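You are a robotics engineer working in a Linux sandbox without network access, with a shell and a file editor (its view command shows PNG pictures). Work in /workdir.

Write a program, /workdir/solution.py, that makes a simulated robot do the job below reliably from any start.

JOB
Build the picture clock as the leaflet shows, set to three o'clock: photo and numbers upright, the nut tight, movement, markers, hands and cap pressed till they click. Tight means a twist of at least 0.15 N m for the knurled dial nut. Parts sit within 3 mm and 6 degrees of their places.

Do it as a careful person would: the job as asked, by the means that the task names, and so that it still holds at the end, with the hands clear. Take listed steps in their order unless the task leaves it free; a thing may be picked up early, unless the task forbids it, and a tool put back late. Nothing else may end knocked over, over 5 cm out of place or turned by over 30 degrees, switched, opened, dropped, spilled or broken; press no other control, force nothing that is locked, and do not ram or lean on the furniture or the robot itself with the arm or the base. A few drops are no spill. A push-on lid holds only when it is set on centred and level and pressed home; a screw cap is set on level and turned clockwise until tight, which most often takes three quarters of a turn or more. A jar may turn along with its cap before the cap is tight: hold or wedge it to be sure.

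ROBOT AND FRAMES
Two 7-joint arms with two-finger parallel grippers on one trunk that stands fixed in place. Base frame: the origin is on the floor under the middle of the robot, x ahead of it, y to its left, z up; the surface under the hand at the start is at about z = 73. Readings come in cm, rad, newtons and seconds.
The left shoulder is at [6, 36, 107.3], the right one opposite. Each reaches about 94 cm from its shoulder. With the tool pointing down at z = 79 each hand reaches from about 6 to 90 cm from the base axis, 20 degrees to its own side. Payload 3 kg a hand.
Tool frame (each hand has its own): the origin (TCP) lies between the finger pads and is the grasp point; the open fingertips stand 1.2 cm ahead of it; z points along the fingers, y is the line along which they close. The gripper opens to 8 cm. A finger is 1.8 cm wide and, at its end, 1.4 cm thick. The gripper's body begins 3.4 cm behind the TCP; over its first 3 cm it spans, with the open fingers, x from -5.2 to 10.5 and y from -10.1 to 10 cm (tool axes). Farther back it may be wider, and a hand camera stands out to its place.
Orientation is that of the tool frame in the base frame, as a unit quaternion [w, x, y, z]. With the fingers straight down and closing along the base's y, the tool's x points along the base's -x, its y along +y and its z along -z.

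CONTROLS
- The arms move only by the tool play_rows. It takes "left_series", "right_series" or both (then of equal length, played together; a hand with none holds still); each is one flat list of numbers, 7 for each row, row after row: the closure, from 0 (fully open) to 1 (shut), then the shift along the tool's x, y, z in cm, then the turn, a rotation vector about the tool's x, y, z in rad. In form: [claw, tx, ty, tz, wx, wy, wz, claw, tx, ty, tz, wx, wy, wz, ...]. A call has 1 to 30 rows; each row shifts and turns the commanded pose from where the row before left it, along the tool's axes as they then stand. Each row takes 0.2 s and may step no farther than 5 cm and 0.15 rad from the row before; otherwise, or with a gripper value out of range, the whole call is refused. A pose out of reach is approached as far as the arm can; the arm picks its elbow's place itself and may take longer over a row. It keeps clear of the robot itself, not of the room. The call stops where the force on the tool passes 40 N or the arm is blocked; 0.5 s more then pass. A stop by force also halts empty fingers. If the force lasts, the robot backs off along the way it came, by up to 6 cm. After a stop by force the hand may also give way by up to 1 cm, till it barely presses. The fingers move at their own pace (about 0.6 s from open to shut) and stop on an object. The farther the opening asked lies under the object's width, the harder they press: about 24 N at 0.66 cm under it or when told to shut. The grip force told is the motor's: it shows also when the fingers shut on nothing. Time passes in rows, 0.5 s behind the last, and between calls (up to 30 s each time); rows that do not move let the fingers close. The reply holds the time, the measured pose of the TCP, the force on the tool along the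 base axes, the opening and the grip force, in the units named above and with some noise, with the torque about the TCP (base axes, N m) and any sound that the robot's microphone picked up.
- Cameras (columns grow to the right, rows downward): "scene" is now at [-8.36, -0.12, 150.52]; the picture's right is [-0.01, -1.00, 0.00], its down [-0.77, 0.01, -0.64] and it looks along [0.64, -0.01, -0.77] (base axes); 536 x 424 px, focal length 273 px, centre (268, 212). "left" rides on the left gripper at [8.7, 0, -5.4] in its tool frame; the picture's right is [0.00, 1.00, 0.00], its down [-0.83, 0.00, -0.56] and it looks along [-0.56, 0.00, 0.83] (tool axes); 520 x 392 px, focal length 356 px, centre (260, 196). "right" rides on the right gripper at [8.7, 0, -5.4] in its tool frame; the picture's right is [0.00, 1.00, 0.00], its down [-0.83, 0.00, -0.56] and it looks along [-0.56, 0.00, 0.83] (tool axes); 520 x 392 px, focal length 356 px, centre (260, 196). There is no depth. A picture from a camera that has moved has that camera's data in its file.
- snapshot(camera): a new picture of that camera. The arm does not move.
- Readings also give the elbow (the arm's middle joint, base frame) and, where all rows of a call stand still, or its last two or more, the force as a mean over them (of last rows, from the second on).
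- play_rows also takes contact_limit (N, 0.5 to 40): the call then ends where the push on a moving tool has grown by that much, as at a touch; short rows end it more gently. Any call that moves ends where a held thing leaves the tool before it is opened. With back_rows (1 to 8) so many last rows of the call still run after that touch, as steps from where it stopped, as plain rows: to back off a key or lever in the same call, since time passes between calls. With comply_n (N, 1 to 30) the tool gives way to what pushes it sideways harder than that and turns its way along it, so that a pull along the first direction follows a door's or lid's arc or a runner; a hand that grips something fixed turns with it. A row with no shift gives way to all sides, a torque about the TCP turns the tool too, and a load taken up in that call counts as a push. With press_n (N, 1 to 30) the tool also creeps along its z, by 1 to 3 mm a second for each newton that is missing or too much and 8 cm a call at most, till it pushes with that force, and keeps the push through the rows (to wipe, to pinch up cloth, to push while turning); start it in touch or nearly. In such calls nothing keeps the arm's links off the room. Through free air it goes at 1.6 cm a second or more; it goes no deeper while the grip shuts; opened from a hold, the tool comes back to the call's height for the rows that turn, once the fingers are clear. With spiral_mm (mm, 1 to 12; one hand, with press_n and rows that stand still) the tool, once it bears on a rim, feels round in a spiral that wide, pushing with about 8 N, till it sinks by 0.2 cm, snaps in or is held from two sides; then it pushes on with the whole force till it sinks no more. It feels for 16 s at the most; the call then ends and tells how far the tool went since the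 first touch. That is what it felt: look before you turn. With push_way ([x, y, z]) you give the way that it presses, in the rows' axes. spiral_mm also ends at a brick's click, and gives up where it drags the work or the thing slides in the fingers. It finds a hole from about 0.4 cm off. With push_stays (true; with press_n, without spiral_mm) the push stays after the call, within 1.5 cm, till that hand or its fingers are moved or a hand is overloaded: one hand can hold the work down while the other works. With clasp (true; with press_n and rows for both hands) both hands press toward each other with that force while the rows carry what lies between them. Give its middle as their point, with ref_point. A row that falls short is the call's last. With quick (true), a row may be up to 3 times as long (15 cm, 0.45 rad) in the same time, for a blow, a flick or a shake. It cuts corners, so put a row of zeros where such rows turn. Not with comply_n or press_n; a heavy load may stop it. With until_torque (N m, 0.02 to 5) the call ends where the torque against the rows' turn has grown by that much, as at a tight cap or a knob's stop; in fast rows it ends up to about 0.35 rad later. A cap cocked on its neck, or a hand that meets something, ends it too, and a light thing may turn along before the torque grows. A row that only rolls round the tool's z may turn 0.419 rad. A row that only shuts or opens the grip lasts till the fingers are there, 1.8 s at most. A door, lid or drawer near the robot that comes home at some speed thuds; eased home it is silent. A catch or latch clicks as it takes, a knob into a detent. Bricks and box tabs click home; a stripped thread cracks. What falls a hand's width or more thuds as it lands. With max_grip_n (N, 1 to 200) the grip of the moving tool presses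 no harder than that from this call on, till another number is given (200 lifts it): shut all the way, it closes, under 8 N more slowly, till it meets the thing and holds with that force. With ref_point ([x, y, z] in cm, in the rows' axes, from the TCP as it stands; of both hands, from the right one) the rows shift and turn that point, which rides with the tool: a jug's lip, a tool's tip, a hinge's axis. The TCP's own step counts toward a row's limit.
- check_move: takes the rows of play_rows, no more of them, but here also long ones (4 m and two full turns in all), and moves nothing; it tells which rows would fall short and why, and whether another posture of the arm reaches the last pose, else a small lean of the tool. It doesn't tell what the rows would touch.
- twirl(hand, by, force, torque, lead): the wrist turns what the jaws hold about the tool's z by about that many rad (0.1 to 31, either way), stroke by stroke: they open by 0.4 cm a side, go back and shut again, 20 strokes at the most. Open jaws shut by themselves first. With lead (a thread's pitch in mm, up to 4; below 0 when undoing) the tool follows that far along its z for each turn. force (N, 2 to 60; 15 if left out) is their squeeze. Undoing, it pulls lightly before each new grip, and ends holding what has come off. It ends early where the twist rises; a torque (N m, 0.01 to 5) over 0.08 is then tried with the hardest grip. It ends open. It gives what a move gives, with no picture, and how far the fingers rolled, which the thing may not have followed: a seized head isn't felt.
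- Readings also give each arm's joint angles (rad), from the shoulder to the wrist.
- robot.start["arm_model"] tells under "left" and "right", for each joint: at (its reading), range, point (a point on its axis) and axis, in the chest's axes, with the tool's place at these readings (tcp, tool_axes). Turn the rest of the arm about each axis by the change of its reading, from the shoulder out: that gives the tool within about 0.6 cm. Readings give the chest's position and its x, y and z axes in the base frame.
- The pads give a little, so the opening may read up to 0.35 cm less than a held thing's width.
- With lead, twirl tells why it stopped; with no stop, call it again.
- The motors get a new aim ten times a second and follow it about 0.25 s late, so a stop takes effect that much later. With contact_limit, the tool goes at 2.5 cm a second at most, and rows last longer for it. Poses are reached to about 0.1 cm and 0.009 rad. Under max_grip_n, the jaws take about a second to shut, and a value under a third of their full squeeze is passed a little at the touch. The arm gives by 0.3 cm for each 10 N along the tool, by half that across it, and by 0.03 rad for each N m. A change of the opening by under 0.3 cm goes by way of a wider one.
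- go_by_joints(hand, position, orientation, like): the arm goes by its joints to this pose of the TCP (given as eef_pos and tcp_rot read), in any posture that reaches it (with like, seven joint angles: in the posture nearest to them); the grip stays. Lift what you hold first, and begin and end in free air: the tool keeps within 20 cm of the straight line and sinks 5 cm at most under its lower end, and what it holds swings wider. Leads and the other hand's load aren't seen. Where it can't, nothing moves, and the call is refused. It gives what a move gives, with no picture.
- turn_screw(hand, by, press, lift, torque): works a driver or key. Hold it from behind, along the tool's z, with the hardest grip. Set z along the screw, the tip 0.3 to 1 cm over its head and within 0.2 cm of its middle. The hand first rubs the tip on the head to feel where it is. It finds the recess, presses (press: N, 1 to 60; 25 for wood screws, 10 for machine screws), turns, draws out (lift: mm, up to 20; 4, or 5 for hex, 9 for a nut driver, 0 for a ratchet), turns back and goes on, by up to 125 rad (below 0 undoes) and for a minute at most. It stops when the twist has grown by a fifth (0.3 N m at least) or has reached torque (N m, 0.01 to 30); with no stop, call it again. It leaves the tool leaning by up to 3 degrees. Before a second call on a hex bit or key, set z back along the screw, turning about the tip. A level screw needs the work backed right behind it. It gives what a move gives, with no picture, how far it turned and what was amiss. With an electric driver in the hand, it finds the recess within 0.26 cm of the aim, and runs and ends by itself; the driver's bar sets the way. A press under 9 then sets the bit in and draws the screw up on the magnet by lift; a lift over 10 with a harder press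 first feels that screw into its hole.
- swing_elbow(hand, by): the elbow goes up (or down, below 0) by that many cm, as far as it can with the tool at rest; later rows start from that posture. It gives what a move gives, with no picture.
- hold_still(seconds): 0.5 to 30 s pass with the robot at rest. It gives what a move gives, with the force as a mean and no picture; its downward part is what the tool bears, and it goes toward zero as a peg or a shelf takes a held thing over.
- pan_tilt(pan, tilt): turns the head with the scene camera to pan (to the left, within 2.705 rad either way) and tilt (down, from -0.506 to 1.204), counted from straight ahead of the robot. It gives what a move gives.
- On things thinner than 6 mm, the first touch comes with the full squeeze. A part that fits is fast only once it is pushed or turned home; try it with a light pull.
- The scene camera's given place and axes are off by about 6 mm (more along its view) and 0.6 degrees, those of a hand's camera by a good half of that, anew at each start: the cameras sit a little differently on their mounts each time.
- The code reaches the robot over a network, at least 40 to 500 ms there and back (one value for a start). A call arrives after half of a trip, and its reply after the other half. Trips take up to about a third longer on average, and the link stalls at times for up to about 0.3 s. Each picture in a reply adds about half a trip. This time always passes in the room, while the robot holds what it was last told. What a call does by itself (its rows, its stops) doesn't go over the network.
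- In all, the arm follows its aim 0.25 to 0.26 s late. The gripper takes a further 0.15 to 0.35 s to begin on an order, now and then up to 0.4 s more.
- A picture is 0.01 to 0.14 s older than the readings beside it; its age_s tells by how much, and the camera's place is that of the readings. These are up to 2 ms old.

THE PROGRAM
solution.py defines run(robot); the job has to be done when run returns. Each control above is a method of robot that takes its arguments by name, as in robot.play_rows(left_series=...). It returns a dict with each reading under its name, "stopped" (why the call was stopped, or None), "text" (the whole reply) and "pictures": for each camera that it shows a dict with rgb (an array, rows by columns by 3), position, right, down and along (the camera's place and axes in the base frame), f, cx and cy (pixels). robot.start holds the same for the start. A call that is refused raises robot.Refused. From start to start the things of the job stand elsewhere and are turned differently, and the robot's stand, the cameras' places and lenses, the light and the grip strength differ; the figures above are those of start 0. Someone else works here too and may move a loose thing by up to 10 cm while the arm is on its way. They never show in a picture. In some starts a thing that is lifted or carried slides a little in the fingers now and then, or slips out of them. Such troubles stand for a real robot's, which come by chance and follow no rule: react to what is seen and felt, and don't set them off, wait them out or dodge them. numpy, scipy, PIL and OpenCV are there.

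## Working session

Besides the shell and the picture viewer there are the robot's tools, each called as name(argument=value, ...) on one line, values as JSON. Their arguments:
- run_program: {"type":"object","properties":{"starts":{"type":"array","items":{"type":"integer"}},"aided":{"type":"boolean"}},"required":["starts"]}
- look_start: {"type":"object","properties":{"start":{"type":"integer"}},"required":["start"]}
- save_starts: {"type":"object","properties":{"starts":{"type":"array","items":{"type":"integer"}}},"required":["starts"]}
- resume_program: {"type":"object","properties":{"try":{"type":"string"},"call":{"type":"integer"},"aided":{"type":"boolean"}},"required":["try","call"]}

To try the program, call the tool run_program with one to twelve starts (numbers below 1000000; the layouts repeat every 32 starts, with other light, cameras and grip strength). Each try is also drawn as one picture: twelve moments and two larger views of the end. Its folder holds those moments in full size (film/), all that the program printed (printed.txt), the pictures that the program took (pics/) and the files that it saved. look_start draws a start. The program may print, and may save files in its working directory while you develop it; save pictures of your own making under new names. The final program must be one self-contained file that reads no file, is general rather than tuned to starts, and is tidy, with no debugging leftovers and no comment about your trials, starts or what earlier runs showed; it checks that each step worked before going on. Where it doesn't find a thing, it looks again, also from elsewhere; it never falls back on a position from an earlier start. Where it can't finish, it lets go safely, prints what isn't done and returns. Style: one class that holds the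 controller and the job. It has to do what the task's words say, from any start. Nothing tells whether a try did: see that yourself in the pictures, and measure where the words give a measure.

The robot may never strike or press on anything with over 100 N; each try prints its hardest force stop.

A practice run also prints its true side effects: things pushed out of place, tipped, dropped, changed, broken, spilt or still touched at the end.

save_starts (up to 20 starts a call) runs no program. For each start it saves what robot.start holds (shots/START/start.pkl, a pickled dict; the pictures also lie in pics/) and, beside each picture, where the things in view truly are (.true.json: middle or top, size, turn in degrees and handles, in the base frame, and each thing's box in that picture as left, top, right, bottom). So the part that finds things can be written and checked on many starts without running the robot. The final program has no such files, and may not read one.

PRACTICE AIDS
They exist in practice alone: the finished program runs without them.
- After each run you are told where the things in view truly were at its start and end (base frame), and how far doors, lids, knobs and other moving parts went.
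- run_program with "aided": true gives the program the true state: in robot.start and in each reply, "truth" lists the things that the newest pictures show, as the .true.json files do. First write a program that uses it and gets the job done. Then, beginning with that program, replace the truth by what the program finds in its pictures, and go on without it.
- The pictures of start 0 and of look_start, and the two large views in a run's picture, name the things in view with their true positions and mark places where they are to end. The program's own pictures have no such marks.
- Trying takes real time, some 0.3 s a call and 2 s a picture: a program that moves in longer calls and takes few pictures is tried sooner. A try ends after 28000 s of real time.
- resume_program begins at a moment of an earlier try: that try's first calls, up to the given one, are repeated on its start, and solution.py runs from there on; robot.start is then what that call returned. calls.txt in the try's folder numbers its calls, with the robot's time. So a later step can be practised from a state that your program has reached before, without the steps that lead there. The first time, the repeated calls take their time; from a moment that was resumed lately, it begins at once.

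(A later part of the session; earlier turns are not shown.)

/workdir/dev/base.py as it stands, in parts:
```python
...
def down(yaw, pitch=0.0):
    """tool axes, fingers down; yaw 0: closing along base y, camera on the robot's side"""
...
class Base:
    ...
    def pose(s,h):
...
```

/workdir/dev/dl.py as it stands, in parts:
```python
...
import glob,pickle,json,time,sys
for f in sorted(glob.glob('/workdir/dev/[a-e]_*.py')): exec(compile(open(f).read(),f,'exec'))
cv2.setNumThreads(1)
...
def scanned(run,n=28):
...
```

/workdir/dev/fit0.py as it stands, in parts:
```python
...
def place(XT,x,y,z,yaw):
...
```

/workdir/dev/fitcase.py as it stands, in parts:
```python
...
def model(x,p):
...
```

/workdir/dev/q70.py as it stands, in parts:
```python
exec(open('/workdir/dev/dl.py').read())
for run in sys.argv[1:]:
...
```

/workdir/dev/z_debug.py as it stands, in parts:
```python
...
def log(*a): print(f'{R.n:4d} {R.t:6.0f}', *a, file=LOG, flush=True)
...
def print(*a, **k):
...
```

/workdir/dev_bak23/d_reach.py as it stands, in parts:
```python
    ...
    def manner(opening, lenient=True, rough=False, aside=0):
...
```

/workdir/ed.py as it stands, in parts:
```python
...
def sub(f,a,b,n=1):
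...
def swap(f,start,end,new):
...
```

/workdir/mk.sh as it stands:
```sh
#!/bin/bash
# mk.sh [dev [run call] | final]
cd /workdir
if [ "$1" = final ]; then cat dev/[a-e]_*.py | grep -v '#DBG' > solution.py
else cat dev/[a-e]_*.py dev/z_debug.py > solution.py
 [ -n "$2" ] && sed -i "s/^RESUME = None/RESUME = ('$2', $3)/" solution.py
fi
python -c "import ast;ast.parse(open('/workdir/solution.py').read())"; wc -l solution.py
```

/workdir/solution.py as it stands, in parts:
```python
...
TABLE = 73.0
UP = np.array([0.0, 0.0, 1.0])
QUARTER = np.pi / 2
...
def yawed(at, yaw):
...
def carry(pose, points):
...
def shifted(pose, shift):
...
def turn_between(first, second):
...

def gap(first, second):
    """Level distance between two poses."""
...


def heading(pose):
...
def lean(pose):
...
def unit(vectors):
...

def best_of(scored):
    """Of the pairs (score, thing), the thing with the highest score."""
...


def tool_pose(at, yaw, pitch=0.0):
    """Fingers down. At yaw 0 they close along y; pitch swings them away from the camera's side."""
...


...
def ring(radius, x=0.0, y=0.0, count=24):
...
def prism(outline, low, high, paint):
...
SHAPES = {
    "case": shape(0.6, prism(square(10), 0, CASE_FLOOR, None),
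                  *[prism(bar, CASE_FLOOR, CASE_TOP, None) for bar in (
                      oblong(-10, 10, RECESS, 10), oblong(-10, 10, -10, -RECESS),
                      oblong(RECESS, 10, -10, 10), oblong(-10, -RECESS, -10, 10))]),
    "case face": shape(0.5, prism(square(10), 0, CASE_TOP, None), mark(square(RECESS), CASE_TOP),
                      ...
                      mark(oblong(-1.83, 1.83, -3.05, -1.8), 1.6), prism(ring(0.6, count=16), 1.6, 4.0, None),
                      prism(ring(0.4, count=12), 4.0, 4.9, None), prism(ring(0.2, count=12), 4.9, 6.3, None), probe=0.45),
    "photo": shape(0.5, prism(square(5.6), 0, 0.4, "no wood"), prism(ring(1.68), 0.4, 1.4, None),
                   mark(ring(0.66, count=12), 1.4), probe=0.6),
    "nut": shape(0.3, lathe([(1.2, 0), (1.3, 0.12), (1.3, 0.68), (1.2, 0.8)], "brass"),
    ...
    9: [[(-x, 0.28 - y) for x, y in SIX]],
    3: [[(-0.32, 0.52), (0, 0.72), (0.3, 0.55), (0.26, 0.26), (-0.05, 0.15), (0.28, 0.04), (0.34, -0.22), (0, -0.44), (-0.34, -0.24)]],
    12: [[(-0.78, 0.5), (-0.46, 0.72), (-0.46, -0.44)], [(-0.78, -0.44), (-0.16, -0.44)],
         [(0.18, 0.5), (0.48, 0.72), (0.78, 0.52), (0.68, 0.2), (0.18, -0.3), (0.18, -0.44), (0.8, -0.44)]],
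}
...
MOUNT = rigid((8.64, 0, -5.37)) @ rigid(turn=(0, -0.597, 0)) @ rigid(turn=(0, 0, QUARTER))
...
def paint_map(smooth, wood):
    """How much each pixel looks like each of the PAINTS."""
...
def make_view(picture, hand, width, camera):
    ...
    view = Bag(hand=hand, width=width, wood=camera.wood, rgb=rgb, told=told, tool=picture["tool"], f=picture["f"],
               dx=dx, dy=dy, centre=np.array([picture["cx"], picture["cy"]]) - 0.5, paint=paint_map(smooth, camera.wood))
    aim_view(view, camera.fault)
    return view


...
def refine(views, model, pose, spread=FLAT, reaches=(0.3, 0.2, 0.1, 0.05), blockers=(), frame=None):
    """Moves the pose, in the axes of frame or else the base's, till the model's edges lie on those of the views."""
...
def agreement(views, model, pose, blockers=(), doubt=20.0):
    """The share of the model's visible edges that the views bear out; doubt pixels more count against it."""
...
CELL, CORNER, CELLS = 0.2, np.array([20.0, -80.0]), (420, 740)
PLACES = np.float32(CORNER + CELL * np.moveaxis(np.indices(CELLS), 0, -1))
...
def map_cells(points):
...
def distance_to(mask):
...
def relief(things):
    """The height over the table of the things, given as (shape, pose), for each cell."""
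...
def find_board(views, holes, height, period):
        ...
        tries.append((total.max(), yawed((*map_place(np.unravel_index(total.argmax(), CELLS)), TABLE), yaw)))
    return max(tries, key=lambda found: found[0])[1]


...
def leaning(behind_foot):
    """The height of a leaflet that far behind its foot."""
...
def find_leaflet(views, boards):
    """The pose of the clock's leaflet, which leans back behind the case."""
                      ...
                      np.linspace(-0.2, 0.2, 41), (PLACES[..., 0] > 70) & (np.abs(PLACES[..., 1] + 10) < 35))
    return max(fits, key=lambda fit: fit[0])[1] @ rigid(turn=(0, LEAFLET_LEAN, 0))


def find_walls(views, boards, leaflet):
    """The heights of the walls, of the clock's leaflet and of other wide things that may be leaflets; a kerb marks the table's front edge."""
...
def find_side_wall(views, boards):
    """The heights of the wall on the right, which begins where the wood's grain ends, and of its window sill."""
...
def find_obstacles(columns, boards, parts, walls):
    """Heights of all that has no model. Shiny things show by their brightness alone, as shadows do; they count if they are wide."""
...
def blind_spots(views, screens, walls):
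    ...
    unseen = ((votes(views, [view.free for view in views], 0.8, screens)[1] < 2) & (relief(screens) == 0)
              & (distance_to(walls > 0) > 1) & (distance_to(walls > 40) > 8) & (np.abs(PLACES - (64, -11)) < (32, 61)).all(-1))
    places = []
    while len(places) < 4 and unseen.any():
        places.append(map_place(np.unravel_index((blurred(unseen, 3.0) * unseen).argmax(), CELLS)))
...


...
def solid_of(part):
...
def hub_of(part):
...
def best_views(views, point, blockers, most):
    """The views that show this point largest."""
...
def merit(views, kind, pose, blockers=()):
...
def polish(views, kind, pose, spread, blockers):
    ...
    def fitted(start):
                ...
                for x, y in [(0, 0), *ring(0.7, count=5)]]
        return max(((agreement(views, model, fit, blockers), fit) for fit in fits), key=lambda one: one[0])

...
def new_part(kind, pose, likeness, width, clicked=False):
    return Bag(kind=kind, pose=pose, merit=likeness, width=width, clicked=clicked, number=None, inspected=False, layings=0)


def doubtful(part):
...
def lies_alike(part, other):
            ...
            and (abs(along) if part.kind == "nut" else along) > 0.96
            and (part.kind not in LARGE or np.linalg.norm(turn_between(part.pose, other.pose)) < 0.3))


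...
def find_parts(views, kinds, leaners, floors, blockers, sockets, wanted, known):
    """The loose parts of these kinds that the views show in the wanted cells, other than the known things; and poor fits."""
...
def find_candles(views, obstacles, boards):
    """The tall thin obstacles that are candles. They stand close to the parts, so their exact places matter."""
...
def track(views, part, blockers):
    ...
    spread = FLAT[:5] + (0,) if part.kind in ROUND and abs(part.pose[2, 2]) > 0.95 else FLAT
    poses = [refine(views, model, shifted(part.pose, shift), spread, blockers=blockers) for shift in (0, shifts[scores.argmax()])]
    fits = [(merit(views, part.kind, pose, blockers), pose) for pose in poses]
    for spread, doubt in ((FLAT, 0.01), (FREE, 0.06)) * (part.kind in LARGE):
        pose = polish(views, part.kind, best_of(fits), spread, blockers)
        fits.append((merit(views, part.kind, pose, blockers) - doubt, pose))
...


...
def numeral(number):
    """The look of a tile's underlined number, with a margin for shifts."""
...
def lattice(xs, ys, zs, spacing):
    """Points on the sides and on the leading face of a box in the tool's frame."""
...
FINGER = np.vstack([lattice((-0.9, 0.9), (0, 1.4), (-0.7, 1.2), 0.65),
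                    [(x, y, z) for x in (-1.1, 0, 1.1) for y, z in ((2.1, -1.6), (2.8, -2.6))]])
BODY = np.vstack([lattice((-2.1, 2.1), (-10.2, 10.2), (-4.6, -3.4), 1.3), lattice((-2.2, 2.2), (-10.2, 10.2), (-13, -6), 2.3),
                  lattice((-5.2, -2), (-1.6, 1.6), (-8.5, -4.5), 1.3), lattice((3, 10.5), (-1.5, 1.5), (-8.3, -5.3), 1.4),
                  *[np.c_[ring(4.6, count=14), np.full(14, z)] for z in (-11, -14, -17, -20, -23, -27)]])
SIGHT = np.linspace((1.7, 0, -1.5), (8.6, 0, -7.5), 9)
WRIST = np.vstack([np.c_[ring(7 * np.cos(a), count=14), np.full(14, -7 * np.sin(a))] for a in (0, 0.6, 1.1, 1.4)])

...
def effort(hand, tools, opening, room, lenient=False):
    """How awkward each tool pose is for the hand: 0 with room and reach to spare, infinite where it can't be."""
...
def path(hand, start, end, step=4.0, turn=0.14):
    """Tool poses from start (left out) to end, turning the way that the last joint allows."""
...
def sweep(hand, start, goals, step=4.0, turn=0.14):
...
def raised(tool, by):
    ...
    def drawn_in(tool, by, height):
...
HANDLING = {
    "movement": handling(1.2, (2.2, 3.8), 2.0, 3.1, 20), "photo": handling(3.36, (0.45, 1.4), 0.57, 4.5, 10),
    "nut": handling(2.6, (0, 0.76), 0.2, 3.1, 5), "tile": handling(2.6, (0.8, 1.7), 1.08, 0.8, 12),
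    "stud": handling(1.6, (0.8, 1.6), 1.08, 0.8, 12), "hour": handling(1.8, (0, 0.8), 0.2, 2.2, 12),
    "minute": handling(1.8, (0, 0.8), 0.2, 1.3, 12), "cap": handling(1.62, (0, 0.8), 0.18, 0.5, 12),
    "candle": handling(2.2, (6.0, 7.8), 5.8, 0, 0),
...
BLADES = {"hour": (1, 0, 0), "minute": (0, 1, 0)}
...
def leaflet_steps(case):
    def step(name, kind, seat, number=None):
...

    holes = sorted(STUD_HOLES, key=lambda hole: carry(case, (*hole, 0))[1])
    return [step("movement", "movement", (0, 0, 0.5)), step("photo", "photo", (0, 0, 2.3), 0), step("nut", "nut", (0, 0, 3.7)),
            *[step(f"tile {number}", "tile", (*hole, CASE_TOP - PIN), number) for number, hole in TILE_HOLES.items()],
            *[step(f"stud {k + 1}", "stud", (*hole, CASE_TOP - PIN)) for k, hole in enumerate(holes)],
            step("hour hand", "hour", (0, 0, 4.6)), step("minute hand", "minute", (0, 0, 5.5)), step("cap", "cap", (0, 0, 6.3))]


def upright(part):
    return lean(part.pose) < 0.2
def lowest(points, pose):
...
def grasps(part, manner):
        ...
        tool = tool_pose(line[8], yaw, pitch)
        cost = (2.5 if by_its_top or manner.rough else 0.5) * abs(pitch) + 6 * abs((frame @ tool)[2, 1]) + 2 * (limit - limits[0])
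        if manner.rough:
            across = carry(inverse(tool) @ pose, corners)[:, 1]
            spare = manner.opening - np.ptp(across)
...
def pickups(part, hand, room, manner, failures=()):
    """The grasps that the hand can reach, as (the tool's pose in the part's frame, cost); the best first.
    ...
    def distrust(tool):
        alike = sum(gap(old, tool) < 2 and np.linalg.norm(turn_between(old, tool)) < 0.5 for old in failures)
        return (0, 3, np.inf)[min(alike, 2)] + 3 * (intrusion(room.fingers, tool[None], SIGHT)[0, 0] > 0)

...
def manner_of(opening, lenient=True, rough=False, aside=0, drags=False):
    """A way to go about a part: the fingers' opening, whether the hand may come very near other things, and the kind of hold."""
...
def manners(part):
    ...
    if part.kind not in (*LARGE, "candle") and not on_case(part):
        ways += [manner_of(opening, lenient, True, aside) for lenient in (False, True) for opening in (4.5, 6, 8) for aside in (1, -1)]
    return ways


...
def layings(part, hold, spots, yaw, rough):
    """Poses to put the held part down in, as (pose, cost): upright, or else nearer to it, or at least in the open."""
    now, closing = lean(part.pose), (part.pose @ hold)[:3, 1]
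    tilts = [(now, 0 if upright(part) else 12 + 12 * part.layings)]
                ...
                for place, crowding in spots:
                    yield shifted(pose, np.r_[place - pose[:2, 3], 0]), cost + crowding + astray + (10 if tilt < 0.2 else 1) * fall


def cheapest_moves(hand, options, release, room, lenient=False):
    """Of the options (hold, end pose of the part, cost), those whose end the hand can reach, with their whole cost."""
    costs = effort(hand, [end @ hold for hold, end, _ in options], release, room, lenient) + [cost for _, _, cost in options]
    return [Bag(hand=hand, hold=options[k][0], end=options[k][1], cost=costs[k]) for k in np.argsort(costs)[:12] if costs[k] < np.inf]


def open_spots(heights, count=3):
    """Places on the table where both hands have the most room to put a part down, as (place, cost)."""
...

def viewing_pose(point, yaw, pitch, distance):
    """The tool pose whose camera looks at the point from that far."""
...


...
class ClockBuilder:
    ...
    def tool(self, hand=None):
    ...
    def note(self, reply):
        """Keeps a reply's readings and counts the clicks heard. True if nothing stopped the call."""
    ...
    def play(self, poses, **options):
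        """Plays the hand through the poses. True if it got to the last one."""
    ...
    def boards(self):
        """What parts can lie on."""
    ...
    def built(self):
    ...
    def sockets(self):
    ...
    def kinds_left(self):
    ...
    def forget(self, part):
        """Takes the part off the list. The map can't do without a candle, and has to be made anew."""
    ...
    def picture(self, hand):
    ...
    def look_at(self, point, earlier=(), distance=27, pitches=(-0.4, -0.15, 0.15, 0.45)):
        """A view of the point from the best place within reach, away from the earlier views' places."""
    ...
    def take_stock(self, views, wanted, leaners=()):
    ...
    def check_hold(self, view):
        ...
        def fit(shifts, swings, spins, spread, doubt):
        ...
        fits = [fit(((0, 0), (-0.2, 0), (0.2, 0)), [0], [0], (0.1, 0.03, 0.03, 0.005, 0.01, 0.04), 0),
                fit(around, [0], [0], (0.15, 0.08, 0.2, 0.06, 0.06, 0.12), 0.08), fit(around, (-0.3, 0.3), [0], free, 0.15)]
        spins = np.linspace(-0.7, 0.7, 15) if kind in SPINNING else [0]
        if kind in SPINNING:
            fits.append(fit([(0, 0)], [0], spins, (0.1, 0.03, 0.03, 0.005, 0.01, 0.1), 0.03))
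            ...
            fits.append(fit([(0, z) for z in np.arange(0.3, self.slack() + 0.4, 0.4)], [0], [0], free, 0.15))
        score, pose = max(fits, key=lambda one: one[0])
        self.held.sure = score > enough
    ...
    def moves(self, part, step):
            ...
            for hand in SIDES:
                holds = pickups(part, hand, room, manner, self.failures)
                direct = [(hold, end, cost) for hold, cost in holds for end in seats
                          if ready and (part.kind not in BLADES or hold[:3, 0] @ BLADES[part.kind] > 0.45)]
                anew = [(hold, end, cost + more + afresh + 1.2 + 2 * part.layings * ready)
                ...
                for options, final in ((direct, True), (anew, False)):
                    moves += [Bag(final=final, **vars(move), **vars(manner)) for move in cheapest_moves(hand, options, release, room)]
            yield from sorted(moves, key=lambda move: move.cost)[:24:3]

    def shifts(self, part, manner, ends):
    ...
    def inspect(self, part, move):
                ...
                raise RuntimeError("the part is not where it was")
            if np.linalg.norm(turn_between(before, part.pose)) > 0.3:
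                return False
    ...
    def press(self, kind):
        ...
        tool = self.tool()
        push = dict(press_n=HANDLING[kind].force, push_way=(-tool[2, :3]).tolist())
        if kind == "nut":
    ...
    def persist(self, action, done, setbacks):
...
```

```bash
cd /workdir; cp -r dev dev_bak28; cat > /tmp/e.py <<'E'
from ed import *
import glob
R={}
def r(key,text,count=1): R[(key[0],int(key[1:]))]=(text.strip('\n'),count)
r('a180','''
                      prism(ring(0.4, count=12), 4.0, 4.9, None), prism(ring(0.2, count=12), 4.9, 6.3, None),
                      probe=0.45),''')
r('a235','''
    3: [[(-0.32, 0.52), (0, 0.72), (0.3, 0.55), (0.26, 0.26), (-0.05, 0.15), (0.28, 0.04), (0.34, -0.22), (0, -0.44),
         (-0.34, -0.24)]],''')
r('b56','''
               dx=dx, dy=dy, centre=np.array([picture["cx"], picture["cy"]]) - 0.5,
               paint=paint_map(smooth, camera.wood))''')
r('c94','''
    mounts = [np.r_[camera.fault[:3, 3], turn_between(np.eye(4), camera.fault)] for camera in cameras.values()]
    x = np.concatenate(mounts + [np.zeros(6 * len(boards))])''',2)
r('c167','''
    """Heights of the walls, the clock's leaflet and other wide things; a low kerb marks the table's front edge."""''')
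r('c176','''
    back_wall = np.float32(45 * (PLACES[..., 0] > 101.5))
    return np.max([leaning(behind * (np.abs(along) < 21.1)), find_side_wall(views, boards), back_wall, kerb,''')
r('c200','''
    """Heights of the columns through which few views show wood: by its colour, and by its brightness too."""''')
r('c213','''
    """Heights of all that has no model. Shiny things show by brightness alone, like shadows, and count if wide."""''')
r('c226','''
              & (distance_to(walls > 0) > 1) & (distance_to(walls > 40) > 8)
              & (np.abs(PLACES - (64, -11)) < (32, 61)).all(-1))''')
r('c312','''
    return Bag(kind=kind, pose=pose, merit=likeness, width=width, clicked=clicked, number=None, inspected=False,
               layings=0)''')
r('c328','''
    """The part that explains a blob best, or None. If none does well, the leaners are tried fallen or propped up."""''')
r('c352','''
    """The loose parts of these kinds that show in the wanted cells, other than the known things; and poor fits."""''')
r('c382','''
    """The candles that stand among the parts, found by their upper halves; the lower ones take the wood's colour."""''')
r('c402','''
    poses = [refine(views, model, shifted(part.pose, shift), spread, blockers=blockers)
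             for shift in (0, shifts[scores.argmax()])]''')
r('c437','''
        readings = [(cv2.matchTemplate(numeral(number), face, cv2.TM_CCOEFF_NORMED).max() - 0.7, number, turn)
                    for number in NUMERALS for turn, face in enumerate(faces)]
    else:
        readings = [(np.log(face[:10].mean() / face[-10:].mean()) - 0.15, 0, turn) for turn, face in enumerate(faces)]
    score, number, turn = max(readings)''',4)
r('d19','''
BODY = np.vstack([lattice((-2.1, 2.1), (-10.2, 10.2), (-4.6, -3.4), 1.3),
                  lattice((-2.2, 2.2), (-10.2, 10.2), (-13, -6), 2.3),
                  lattice((-5.2, -2), (-1.6, 1.6), (-8.5, -4.5), 1.3),
                  lattice((3, 10.5), (-1.5, 1.5), (-8.3, -5.3), 1.4),''',2)
r('d36','''
    """For each tool pose: the wrist's place and bend, the spare reach, the yaw, and the last joint's twist."""''')
r('d68','''
    cost[(slack < 0.7 - 0.7 * lenient) | (slack > 46 + 3 * lenient)] = np.inf
    cost[(twist > 2.55 + 0.25 * lenient) | (across > 24 + lenient)] = np.inf''')
r('d106','''
        return [drawn_in(tool, by, height) for tool, by in ((start, 0), (start, first), (end, last), (end, 0))]''')
r('d140','''
# The tilts that a fallen part may be put down in on its way to standing upright, with their costs.
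UPRIGHTING = [(0, 0), (0.15, 1.5), (0.55, 3.5), (0.95, 4), (1.3, 4.5), (QUARTER, 5), (1.75, 5.5), (1.85, 6.5),
              (1.95, 8)]''')
r('d148','''
    return [step("movement", "movement", (0, 0, 0.5)),
            step("photo", "photo", (0, 0, 2.3), 0),
            step("nut", "nut", (0, 0, 3.7)),''')
r('d151','''
            step("hour hand", "hour", (0, 0, 4.6)),
            step("minute hand", "minute", (0, 0, 5.5)),
            step("cap", "cap", (0, 0, 6.3))]''')
r('d180','''
            cost = 4 * max(0, 0.55 - length) + 0.8 * abs(x[pinched].mean()) + 2 * max(0, z[pinched].mean() - 0.9)
            found.append((slid, cost))''')
r('d194','''
    bearing = np.arctan2(axis[1], axis[0]) if tilted else heading(part.pose)
    frame = part.pose if by_its_top else yawed((0, 0, floor), bearing)''')
r('d204','''
        cost = (2.5 if by_its_top or manner.rough else 0.5) * abs(pitch)
        cost += 6 * abs((frame @ tool)[2, 1]) + 2 * (limit - limits[0])''')
r('d252','''
    """A way to go about a part: the opening, whether the hand may come very near other things, the kind of hold."""''')
r('d263','''
        ways += [manner_of(opening, lenient, True, aside)
                 for lenient, opening, aside in product((False, True), (4.5, 6, 8), (1, -1))]''')
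r('d283','''
    axes = (closing, -closing) if now > 3 else [unit(np.cross(part.pose[:3, 2], UP))]
    for (tilt, cost), axis in product(tilts, axes):''')
r('d286','''
            turned = raised(turned, TABLE - min(lowest(corners, turned), lowest(FINGER, turned @ hold) - 0.12))
            cost += (10 if tilt < 0.2 else 1) * (lowest(corners, turned) - TABLE)''',2)
r('d292','''
                    yield shifted(pose, np.r_[place - pose[:2, 3], 0]), cost + crowding + astray''')
r('d297','''
    costs = effort(hand, [end @ hold for hold, end, _ in options], release, room, lenient)
    costs += [cost for _, _, cost in options]
    return [Bag(hand=hand, hold=options[k][0], end=options[k][1], cost=costs[k])
            for k in np.argsort(costs)[:12] if costs[k] < np.inf]''',2)
r('e80','''
            if np.abs(goal - self.tool())[:3, 3].max() > 0.04 or angle_between(self.tool(), goal) > 0.005:''')
r('e125','''
        reply = self.robot.go_by_joints(hand=self.hand, position=goal[:3, 3].tolist(), orientation=orientation.tolist(),
                                        like=[float(outward), 0, 0, 2.3, 0, 1, 0])
        if not self.note(reply):''',2)
r('e158','''
        candles = [solid_of(part) for part in self.loose if part.kind == "candle"]
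        return self.boards() + [(SHAPES["leaflet"], self.leaflet)] + candles''')
r('e216','''
            goals = {"left": camera_at((x, y + 42, 105), yaw, pitch),
                     "right": camera_at((x, y, 105), yaw or min(0, y / 64), pitch)}
            ways = {hand: sweep(hand, self.tool(hand), [goal], 4.5) for hand, goal in goals.items()}''',3)
r('e249','''
        for k in dict.fromkeys([usable[len(usable) * third // 3] for third in range(3) if usable] + usable[-1:]):''')
r('e272','''
        wanted = relief(self.boards()[:1]) == 0 if self.obstacles is None else np.ones(CELLS, bool)
        riddles = self.take_stock(views, wanted)''')
r('e283','''
        """Brings the list of loose parts up to date for the wanted cells. Returns the fits too poor for it."""''')
r('e286','''
            if part.kind != "candle" and wanted[map_cells(hub_of(part))]:
                shown = best_views(views, hub_of(part), screens, 4)
                if shown and (doubtful(part) or merit(shown, part.kind, part.pose, screens) < 0.3):
                    self.forget(part)
        on_top = self.built()[2:] if len(self.fitted) > 1 else self.built()
        known = on_top + [(SHAPES["hanger"], self.case)] + [solid_of(part) for part in self.loose]
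        parts, riddles = find_parts(views, self.kinds_left(), leaners, relief(self.boards()), screens, self.sockets(),
                                    wanted, known)''',5)
r('e318','''
        """Measures how the part sits in the fingers, where it may have slid, swung or spun. True if that shows."""''')
r('e326','''
            reaches = (0.3, 0.15, 0.1, 0.05) if len(spins) > 1 else (0.15, 0.1, 0.05)
            poses = [refine([view], model, pose, spread, reaches, frame=pinch) for pose in starts]
            return best_pair((agreement([view], model, pose) - doubt, pose) for pose in poses)''',2)
r('e331','''
                fit(around, [0], [0], (0.15, 0.08, 0.2, 0.06, 0.06, 0.12), 0.08),
                fit(around, (-0.3, 0.3), [0], free, 0.15)]''')
r('e351','''
            unready = (part.number != step.number) + 0.5 * (not upright(part))
            return unready + doubtful(part) - 0.2 * part.layings - part.merit''')
r('e353','''
        parts = [part for part in self.loose if part.kind == step.kind and part.number in (step.number, None)]
        return sorted(parts, key=doubt)''')
r('e358','''
        return [part for part in self.loose if part.kind in self.kinds_left() and relief([solid_of(part)])[taken].any()]''')
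r('e378','''
                    moves += [Bag(final=final, **vars(move), **vars(manner))
                              for move in cheapest_moves(hand, options, release, room)]''')
r('e385','''
            holds = pickups(part, hand, room, manner, self.failures)
            options = [(hold, end, cost + more) for hold, cost in holds for end, more in ends]''')
r('e460','''
        """Puts the part's kind, way of lying and number right. It counts as inspected if only the number is new."""''')
r('e517','''
        centred = shifted(pose, (0, -carry(pose, np.mean(how.band) * UP)[1], 0))
        self.held = Bag(part=part, pose=centred, sure=not move.rough, tries=0)''')
r('e534','''
            self.play([tool] * 4 + path(self.hand, tool, shifted(tool, way), 0.4), **downward(tool, 4))''')
r('e571','''
        """Pushes down, feeling round for the hole. The nut sinks too little to be felt, and is rubbed round once."""''')
r('e583','''
        """Lowers the held part into its seat, ledge by ledge. True once it has clicked or, with no catch, is down."""''')
r('e671','''
        blockers = self.boards()[:1] + [thing for other, thing in zip(self.fitted, self.built()) if other is not step]''')
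r('e680','''
        most = 0.06 if step.kind in BLADES else 0.1
        return pose is not None and abs(turn_between(self.case @ step.seat, pose)[2]) < most''')
r('e697','''
            askew = seat @ yawed((0, 0, 0), turn_between(seat, pose)[2])
            self.loose.append(new_part(step.kind, askew, 1.0, 0.9, clicked=True))''')
r('e744','''
            ends = layings(part, hold, spots, heading(part.pose), not self.held.sure)
            options = [(hold, end, cost) for end, cost in ends]''')
r('e768','''
        views, middle = [], self.case[:3, 3] + 4 * UP
        self.persist(lambda: views.extend(self.look_at(middle, views, 24)), lambda: len(views) > 2, 3)''',2)
r('e772','''
        if amiss:
            print(f"Not seen in its seat at the end: {', '.join(amiss)}.")
        else:
            print("The clock is built and set to three o'clock.")''')
r('e781','''
            rest = "the last look" if self.steps else "the whole clock"
            left = [step.name for step in self.steps if not step.done] or [rest]''')
for f in sorted(glob.glob('dev/[a-e]_*.py')):
    L=open(f).read().split('\n')
    for (k,n),(t,c) in sorted(R.items(),reverse=True):
        if k==f[4]: L[n-1:n-1+c]=t.split('\n')
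    open(f,'w').write('\n'.join(L))
sub('a','''def gap(first''','''def angle_between(first, second):
    return float(np.linalg.norm(turn_between(first, second)))


def gap(first''')
swap('a','def best_of(','def tool_pose(','''def best_pair(scored):
    """Of the pairs (score, thing), the one with the highest score."""
    return max(scored, key=lambda pair: pair[0])


def best_of(scored):
    return best_pair(scored)[1]


''')
sub('c','max(tries, key=lambda found: found[0])[1]','best_of(tries)')
sub('c','max(fits, key=lambda fit: fit[0])[1]','best_of(fits)')
sub('c','max(((agreement(views, model, fit, blockers), fit) for fit in fits), key=lambda one: one[0])','best_pair((agreement(views, model, fit, blockers), fit) for fit in fits)')
sub('e','max(((agreement(views, model, fit, blockers), fit) for fit in fits), key=lambda one: one[0])','best_pair((agreement(views, model, fit, blockers), fit) for fit in fits)')
sub('e','max(fits, key=lambda one: one[0])','best_pair(fits)')
sub('c','np.linalg.norm(turn_between(part.pose, other.pose))','angle_between(part.pose, other.pose)')
sub('d','np.linalg.norm(turn_between(old, tool))','angle_between(old, tool)')
sub('e','np.linalg.norm(turn_between(before, part.pose))','angle_between(before, part.pose)',2)
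sub('d','''    now, closing = lean(part.pose), (part.pose @ hold)[:3, 1]''','''    now, closing, corners = lean(part.pose), (part.pose @ hold)[:3, 1], SHAPES[part.kind].corners''')
swap('d','def viewing_pose(',None,'''def camera_at(eye, yaw, pitch):
    """The tool pose that has its camera at this place."""
    return tool_pose(eye - (tool_pose((0, 0, 0), yaw, pitch) @ MOUNT)[:3, 3], yaw, pitch)


def viewing_pose(point, yaw, pitch, distance):
    """The tool pose whose camera looks at the point from that far."""
    return camera_at(point - distance * (tool_pose((0, 0, 0), yaw, pitch) @ MOUNT)[:3, 2], yaw, pitch)


def downward(tool, force):
    """The options of play_rows for a push straight down."""
    return {"press_n": force, "push_way": (-tool[2, :3]).tolist()}
''')
sub('e','''        push = dict(press_n=HANDLING[kind].force, push_way=(-tool[2, :3]).tolist())''','''        push = downward(tool, HANDLING[kind].force)''')
E
python /tmp/e.py; ./mk.sh final; awk 'length($0)>120' solution.py; for f in a_geometry b_vision c_scene d_reach e_job; do diff -U1 dev_bak28/$f.py dev/$f.py | grep -v '^[-+] *"""\|^@@\|^---\|^+++' | grep -v '^-' | cut -c1-70 ; done | head -0; sed -n '/def scan/,/def fit_boards/p;/def take_stock/,/def search/p;/def check_hold/,/choosing a part/p;/^def layings/,/^def open_spots/p;/^def read_face/,/room for the hand/p;/def review/,/def withdraw/p;/^def calibrate/,/def unpack/p' solution.py
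```

```text
2088 solution.py
def calibrate(views, boards, cameras, reaches):
    """Fits the boards, given as (shape, pose), and the errors of both cameras' mounts to all views at once."""
    spread = np.array([0.3, 0.3, 0.3, 0.01, 0.01, 0.01] * len(cameras) + list(FLAT) * len(boards))
    mounts = [np.r_[camera.fault[:3, 3], turn_between(np.eye(4), camera.fault)] for camera in cameras.values()]
    x = np.concatenate(mounts + [np.zeros(6 * len(boards))])

    def unpack(y):
def read_face(views, part, blockers):
    """Reads a tile's number or the photo (number 0) and turns the part's pose so that the print is upright in it."""
    if part.kind not in ("tile", "photo"):
        return
    patch = face_print(views, part.pose, *((1.1, 1.7) if part.kind == "tile" else (4.4, 0.4)), blockers)
    if patch is None:
        return
    faces = [np.rot90(patch[..., 0], -turn).copy() for turn in range(4)]
    if part.kind == "tile":
        readings = [(cv2.matchTemplate(numeral(number), face, cv2.TM_CCOEFF_NORMED).max() - 0.7, number, turn)
                    for number in NUMERALS for turn, face in enumerate(faces)]
    else:
        readings = [(np.log(face[:10].mean() / face[-10:].mean()) - 0.15, 0, turn) for turn, face in enumerate(faces)]
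    score, number, turn = max(readings)
    if score > 0:
        part.number, part.pose = number, part.pose @ yawed((0, 0, 0), turn * QUARTER)


# ---------------------------------------------------------------- room for the hand and reach of the arm
def layings(part, hold, spots, yaw, rough):
    """Poses to put the held part down in, as (pose, cost): upright, or else nearer to it, or at least in the open."""
    now, closing, corners = lean(part.pose), (part.pose @ hold)[:3, 1], SHAPES[part.kind].corners
    tilts = [(now, 0 if upright(part) else 12 + 12 * part.layings)]
    if not rough:
        tilts = [(0, 0)] if upright(part) else tilts + [(tilt, cost) for tilt, cost in UPRIGHTING if tilt < now - 0.3]
    axes = (closing, -closing) if now > 3 else [unit(np.cross(part.pose[:3, 2], UP))]
    for (tilt, cost), axis in product(tilts, axes):
        turned = rigid(turn=(now - tilt) * axis) @ part.pose
        if (turned @ hold)[2, 2] < -0.55:
            turned = raised(turned, TABLE - min(lowest(corners, turned), lowest(FINGER, turned @ hold) - 0.12))
            cost += (10 if tilt < 0.2 else 1) * (lowest(corners, turned) - TABLE)
            for turn in turns(12):
                pose = yawed((0, 0, 0), turn) @ turned
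                astray = 0 if part.kind in ROUND else 0.2 * abs(wrap(heading(pose) - yaw))
                for place, crowding in spots:
                    yield shifted(pose, np.r_[place - pose[:2, 3], 0]), cost + crowding + astray


def cheapest_moves(hand, options, release, room, lenient=False):
    """Of the options (hold, end pose of the part, cost), those whose end the hand can reach, with their whole cost."""
    costs = effort(hand, [end @ hold for hold, end, _ in options], release, room, lenient)
    costs += [cost for _, _, cost in options]
    return [Bag(hand=hand, hold=options[k][0], end=options[k][1], cost=costs[k])
            for k in np.argsort(costs)[:12] if costs[k] < np.inf]


def open_spots(heights, count=3):
    def scan(self):
        """Both hands take pictures of the table from well above it."""
        pictures = {hand: [] for hand in SIDES}
        self.closure = dict.fromkeys(SIDES, 0.0)
        for x, y, yaw, pitch in np.add(SURVEY, next(self.offsets)):
            goals = {"left": camera_at((x, y + 42, 105), yaw, pitch),
                     "right": camera_at((x, y, 105), yaw or min(0, y / 64), pitch)}
            ways = {hand: sweep(hand, self.tool(hand), [goal], 4.5) for hand, goal in goals.items()}
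            rows, series = max(map(len, ways.values())) + 1, {}
            for hand, poses in ways.items():
                series.update(self.series(hand, poses + poses[-1:] * (rows - len(poses))))
            if not self.note(self.robot.play_rows(**series)):
                raise RuntimeError(f"the arms were stopped: {self.reading['stopped']}")
            for hand in SIDES:
                pictures[hand].append(self.picture(hand))
        for hand in SIDES:
            self.cameras[hand].wood = wood_hue(pictures[hand])
        return [make_view(picture, hand, 8, self.cameras[hand]) for hand in SIDES for picture in pictures[hand]]

    def fit_boards(self, views, case, rack, reaches):
    def take_stock(self, views, wanted, leaners=()):
        """Brings the list of loose parts up to date for the wanted cells. Returns the fits too poor for it."""
        screens, wanted = self.screens(), wanted & (distance_to(self.walls > 0) > 0.6)
        for part in self.loose:
            if part.kind != "candle" and wanted[map_cells(hub_of(part))]:
                shown = best_views(views, hub_of(part), screens, 4)
                if shown and (doubtful(part) or merit(shown, part.kind, part.pose, screens) < 0.3):
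                    self.forget(part)
        on_top = self.built()[2:] if len(self.fitted) > 1 else self.built()
        known = on_top + [(SHAPES["hanger"], self.case)] + [solid_of(part) for part in self.loose]
        parts, riddles = find_parts(views, self.kinds_left(), leaners, relief(self.boards()), screens, self.sockets(),
                                    wanted, known)
        self.loose += parts
        return riddles

    def search(self, place, kind):
    def check_hold(self, view):
        """Measures how the part sits in the fingers, where it may have slid, swung or spun. True if that shows."""
        kind, start = self.held.part.kind, view.tool @ self.held.pose
        model, enough = SHAPES[kind], 0.58 if kind in BLADES else 0.35
        pinch = view.tool @ rigid(carry(self.held.pose, np.mean(HANDLING[kind].band) * UP))

        def fit(shifts, swings, spins, spread, doubt):
            starts = [pinch @ rigid((x, 0, z), (0, swing, 0)) @ inverse(pinch) @ start @ yawed((0, 0, 0), spin)
                      for (x, z), swing, spin in product(shifts, swings, spins)]
            reaches = (0.3, 0.15, 0.1, 0.05) if len(spins) > 1 else (0.15, 0.1, 0.05)
            poses = [refine([view], model, pose, spread, reaches, frame=pinch) for pose in starts]
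            return best_pair((agreement([view], model, pose) - doubt, pose) for pose in poses)

        around, free = ((0, 0), (0, 0.35), (-0.35, 0), (0.35, 0)), (0.15, 0.08, 0.25, 0.08, 0.15, 0.15)
        fits = [fit(((0, 0), (-0.2, 0), (0.2, 0)), [0], [0], (0.1, 0.03, 0.03, 0.005, 0.01, 0.04), 0),
                fit(around, [0], [0], (0.15, 0.08, 0.2, 0.06, 0.06, 0.12), 0.08),
                fit(around, (-0.3, 0.3), [0], free, 0.15)]
        spins = np.linspace(-0.7, 0.7, 15) if kind in SPINNING else [0]
        if kind in SPINNING:
            fits.append(fit([(0, 0)], [0], spins, (0.1, 0.03, 0.03, 0.005, 0.01, 0.1), 0.03))
        if max(score for score, _ in fits) < enough + 0.15:
            fits.append(fit(around[:2], (-0.6, -0.3, 0, 0.3, 0.6), spins, free, 0.1 if kind in BLADES else 0.2))
            fits.append(fit(around, (-1.5, -1.2, -0.9, -0.6, 0.6, 0.9, 1.2, 1.5), [0], free, 0.2))
            fits.append(fit([(0, z) for z in np.arange(0.3, self.slack() + 0.4, 0.4)], [0], [0], free, 0.15))
        score, pose = best_pair(fits)
        self.held.sure = score > enough
        if self.held.sure:
            self.held.pose = inverse(view.tool) @ pose
        return self.held.sure

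    # -------- choosing a part and a way to move it
    def review(self):
        """Looks over the finished clock from three sides and tells whether all that shows is still in its seat."""
        views, middle = [], self.case[:3, 3] + 4 * UP
        self.persist(lambda: views.extend(self.look_at(middle, views, 24)), lambda: len(views) > 2, 3)
        self.case_at(follow_case(views, [(self.case, 0.25)], self.built(), 0.33))
        amiss = [step.name for step in self.steps[3:] if not self.sits_right(step, self.seated_pose(step, views))]
        if amiss:
            print(f"Not seen in its seat at the end: {', '.join(amiss)}.")
        else:
            print("The clock is built and set to three o'clock.")

    def build(self):
        try:
            self.persist(self.survey, lambda: self.mapped, 2)
            for step in self.steps:
                self.persist(lambda: self.attempt(step), lambda: step.done, 12)
            self.review()
        except LookupError as error:
            rest = "the last look" if self.steps else "the whole clock"
            left = [step.name for step in self.steps if not step.done] or [rest]
            print(f"Gave up on {left[0]}: {error}. Not done: {', '.join(left)}.")
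        if self.obstacles is not None:
            self.withdraw()

    def withdraw(self):
```

```bash
cd /workdir; cat > dev/lint.py <<'E'
import ast,builtins,symtable,re
src=open('/workdir/solution.py').read(); top=symtable.symtable(src,'s','exec')
defined={s.get_name() for s in top.get_symbols() if s.is_assigned() or s.is_imported() or s.is_namespace()}
used=set()
def free_in(t): return {s.get_name() for c in t.get_children() for s in c.get_symbols() if s.is_free()}
def walk(t):
    for s in t.get_symbols():
        n=s.get_name()
        if s.is_referenced() and (s.is_global() or t is top):
            used.add(n)
            if n not in defined and not hasattr(builtins,n): print('undefined',n,t.get_name())
        if t.get_type()=='function' and s.is_local() and not s.is_referenced() and n not in free_in(t) and n not in ('_','self','.0'): print('unused local',n,t.get_name())
    for c in t.get_children(): walk(c)
walk(top); print('unused globals',defined-used)
for m in re.findall(r'    def (\w+)\(self',src):
    if src.count('.'+m)==0: print('unused method',m)
E
python dev/lint.py; cat > dev/q71.py <<'E'
import sys
d=sys.argv[1]
exec(open('/workdir/dev/dl.py').read().replace("/workdir/dev/[a-e]",f"/workdir/{d}/[a-e]"))
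np.set_printoptions(legacy='1.25',precision=1)
for run in sys.argv[2:]:
    V,b=scanned(run); b.leaflet=find_leaflet(V,b.boards()); b.walls=find_walls(V,b.boards(),b.leaflet)
    b.loose=list(find_candles(V,b.boards(),b.walls)); b.take_stock(V,relief(b.boards()[:1])==0); b.obstacles=find_obstacles(V,b.boards(),b.loose,b.walls); b.candle_homes=[c.pose[:2,3] for c in b.loose[:2]]
    print(run,[(p.kind,p.number,round(p.merit,2)) for p in b.loose])
    for st in b.steps[:8]+b.steps[-3:]:
        p,m=next(b.options(st),(None,None)); print(st.name,m and (m.hand,m.final,round(m.cost,2),(p.pose@m.hold)[:3,3]))
E
(timeout 280 python dev/q71.py dev_bak28 041_start300 041_start303 > /tmp/o1 2>&1 &); timeout 280 python dev/q71.py dev 041_start300 041_start303 > /tmp/o2 2>&1; sleep 4; diff /tmp/o1 /tmp/o2 && cat /tmp/o2; ./mk.sh dev
```

```text
unused local width finger_outlines
unused local pad finger_outlines
unused local shank finger_outlines
unused local reach refine
unused local y lambda
unused local reach calibrate
unused local faults errors
unused local placed errors
unused local pose upright_case
unused local views follow_case
unused local blockers follow_case
unused local face follow_case
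unused local blockers best_views
unused local probes best_views
unused local views guesses
unused local tilt guesses
unused local yaws guesses
unused local level guesses
unused local opening finger_points
unused local height waypoints
unused local distrust pickups
unused local failures access
unused local room access
unused local manner access
unused local without solids
unused local point look_at
unused local distance look_at
unused local pitches look_at
unused local point close_views
unused local spread fit
unused local reaches fit
unused local taken in_the_way
unused local spots moves
unused local seats moves
unused local afresh moves
unused local ready moves
unused local final moves
unused local ends shifts
unused local x drags
unused local y drags
unused local tool tighten
unused local spread seated_pose
unused globals {'run'}
unused method __init__
041_start300 [('candle', None, 0.6), ('candle', None, 0.6), ('photo', 0, 0.86), ('movement', None, 0.83), ('movement', None, 0.47), ('tile', 3, 0.64), ('tile', 6, 0.7), ('tile', 9, 0.72), ('tile', 12, 0.63), ('hour', None, 0.67), ('minute', None, 0.7), ('nut', None, 0.67), ('stud', None, 0.52), ('stud', None, 0.6), ('cap', None, 0.64), ('stud', None, 0.49), ('stud', None, 0.56), ('stud', None, 0.4), ('stud', None, 0.43), ('stud', None, 0.41), ('stud', None, 0.47)]
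movement ('right', True, 0.0, array([ 58.9, -49. ,  76.2]))
photo ('right', True, 0.0, array([ 57.2, -35.3,  74.8]))
nut ('right', True, 0.06, array([ 75.1, -30.4,  74.4]))
tile 9 ('left', True, 0.11, array([60.4, 10.2, 76.1]))
tile 6 ('right', True, 0.0, array([ 46.6, -16.2,  75.3]))
tile 3 ('right', True, 0.14, array([46.7, -7.6, 75.3]))
tile 12 ('right', True, 0.22, array([43.9, 10. , 75.3]))
stud 1 ('right', True, 0.19, array([51.1, -9.2, 75.3]))
hour hand ('right', True, 0.08, array([ 46.7, -22.6,  74.4]))
minute hand ('right', True, 0.6, array([ 80.1, -33.2,  74.4]))
cap ('right', True, 0.0, array([ 78.3, -47.8,  74.4]))
041_start303 [('candle', None, 0.8), ('candle', None, 0.78), ('photo', 0, 0.78), ('movement', None, 0.81), ('tile', 6, 0.65), ('tile', 3, 0.7), ('tile', 12, 0.78), ('tile', 9, 0.73), ('hour', None, 0.67), ('minute', None, 0.63), ('nut', None, 0.62), ('stud', None, 0.55), ('stud', None, 0.56), ('stud', None, 0.52), ('cap', None, 0.58), ('stud', None, 0.56), ('stud', None, 0.59), ('stud', None, 0.57), ('stud', None, 0.56), ('stud', None, 0.55)]
movement ('right', True, 0.0, array([ 74.3, -59.8,  76.2]))
photo ('right', True, 0.0, array([ 66.6, -43.8,  74.8]))
nut ('right', True, 0.06, array([ 77.1, -47.9,  74.4]))
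tile 9 ('right', True, 0.37, array([48.2,  3. , 75.3]))
tile 6 ('right', True, 2.16, array([77.7, -3.5, 75.5]))
tile 3 ('left', False, 6.65, array([76.3, 12.8, 75.3]))
tile 12 ('right', True, 0.0, array([53.8,  6. , 75.3]))
stud 1 ('right', True, 0.19, array([53.2, -8.6, 75.3]))
hour hand ('right', True, 0.0, array([ 54.4, -31.6,  74.4]))
minute hand ('right', True, 0.88, array([ 82.1, -50.9,  74.4]))
cap ('right', True, 0.0, array([ 54.7, -52. ,  74.4]))
2220 solution.py
```

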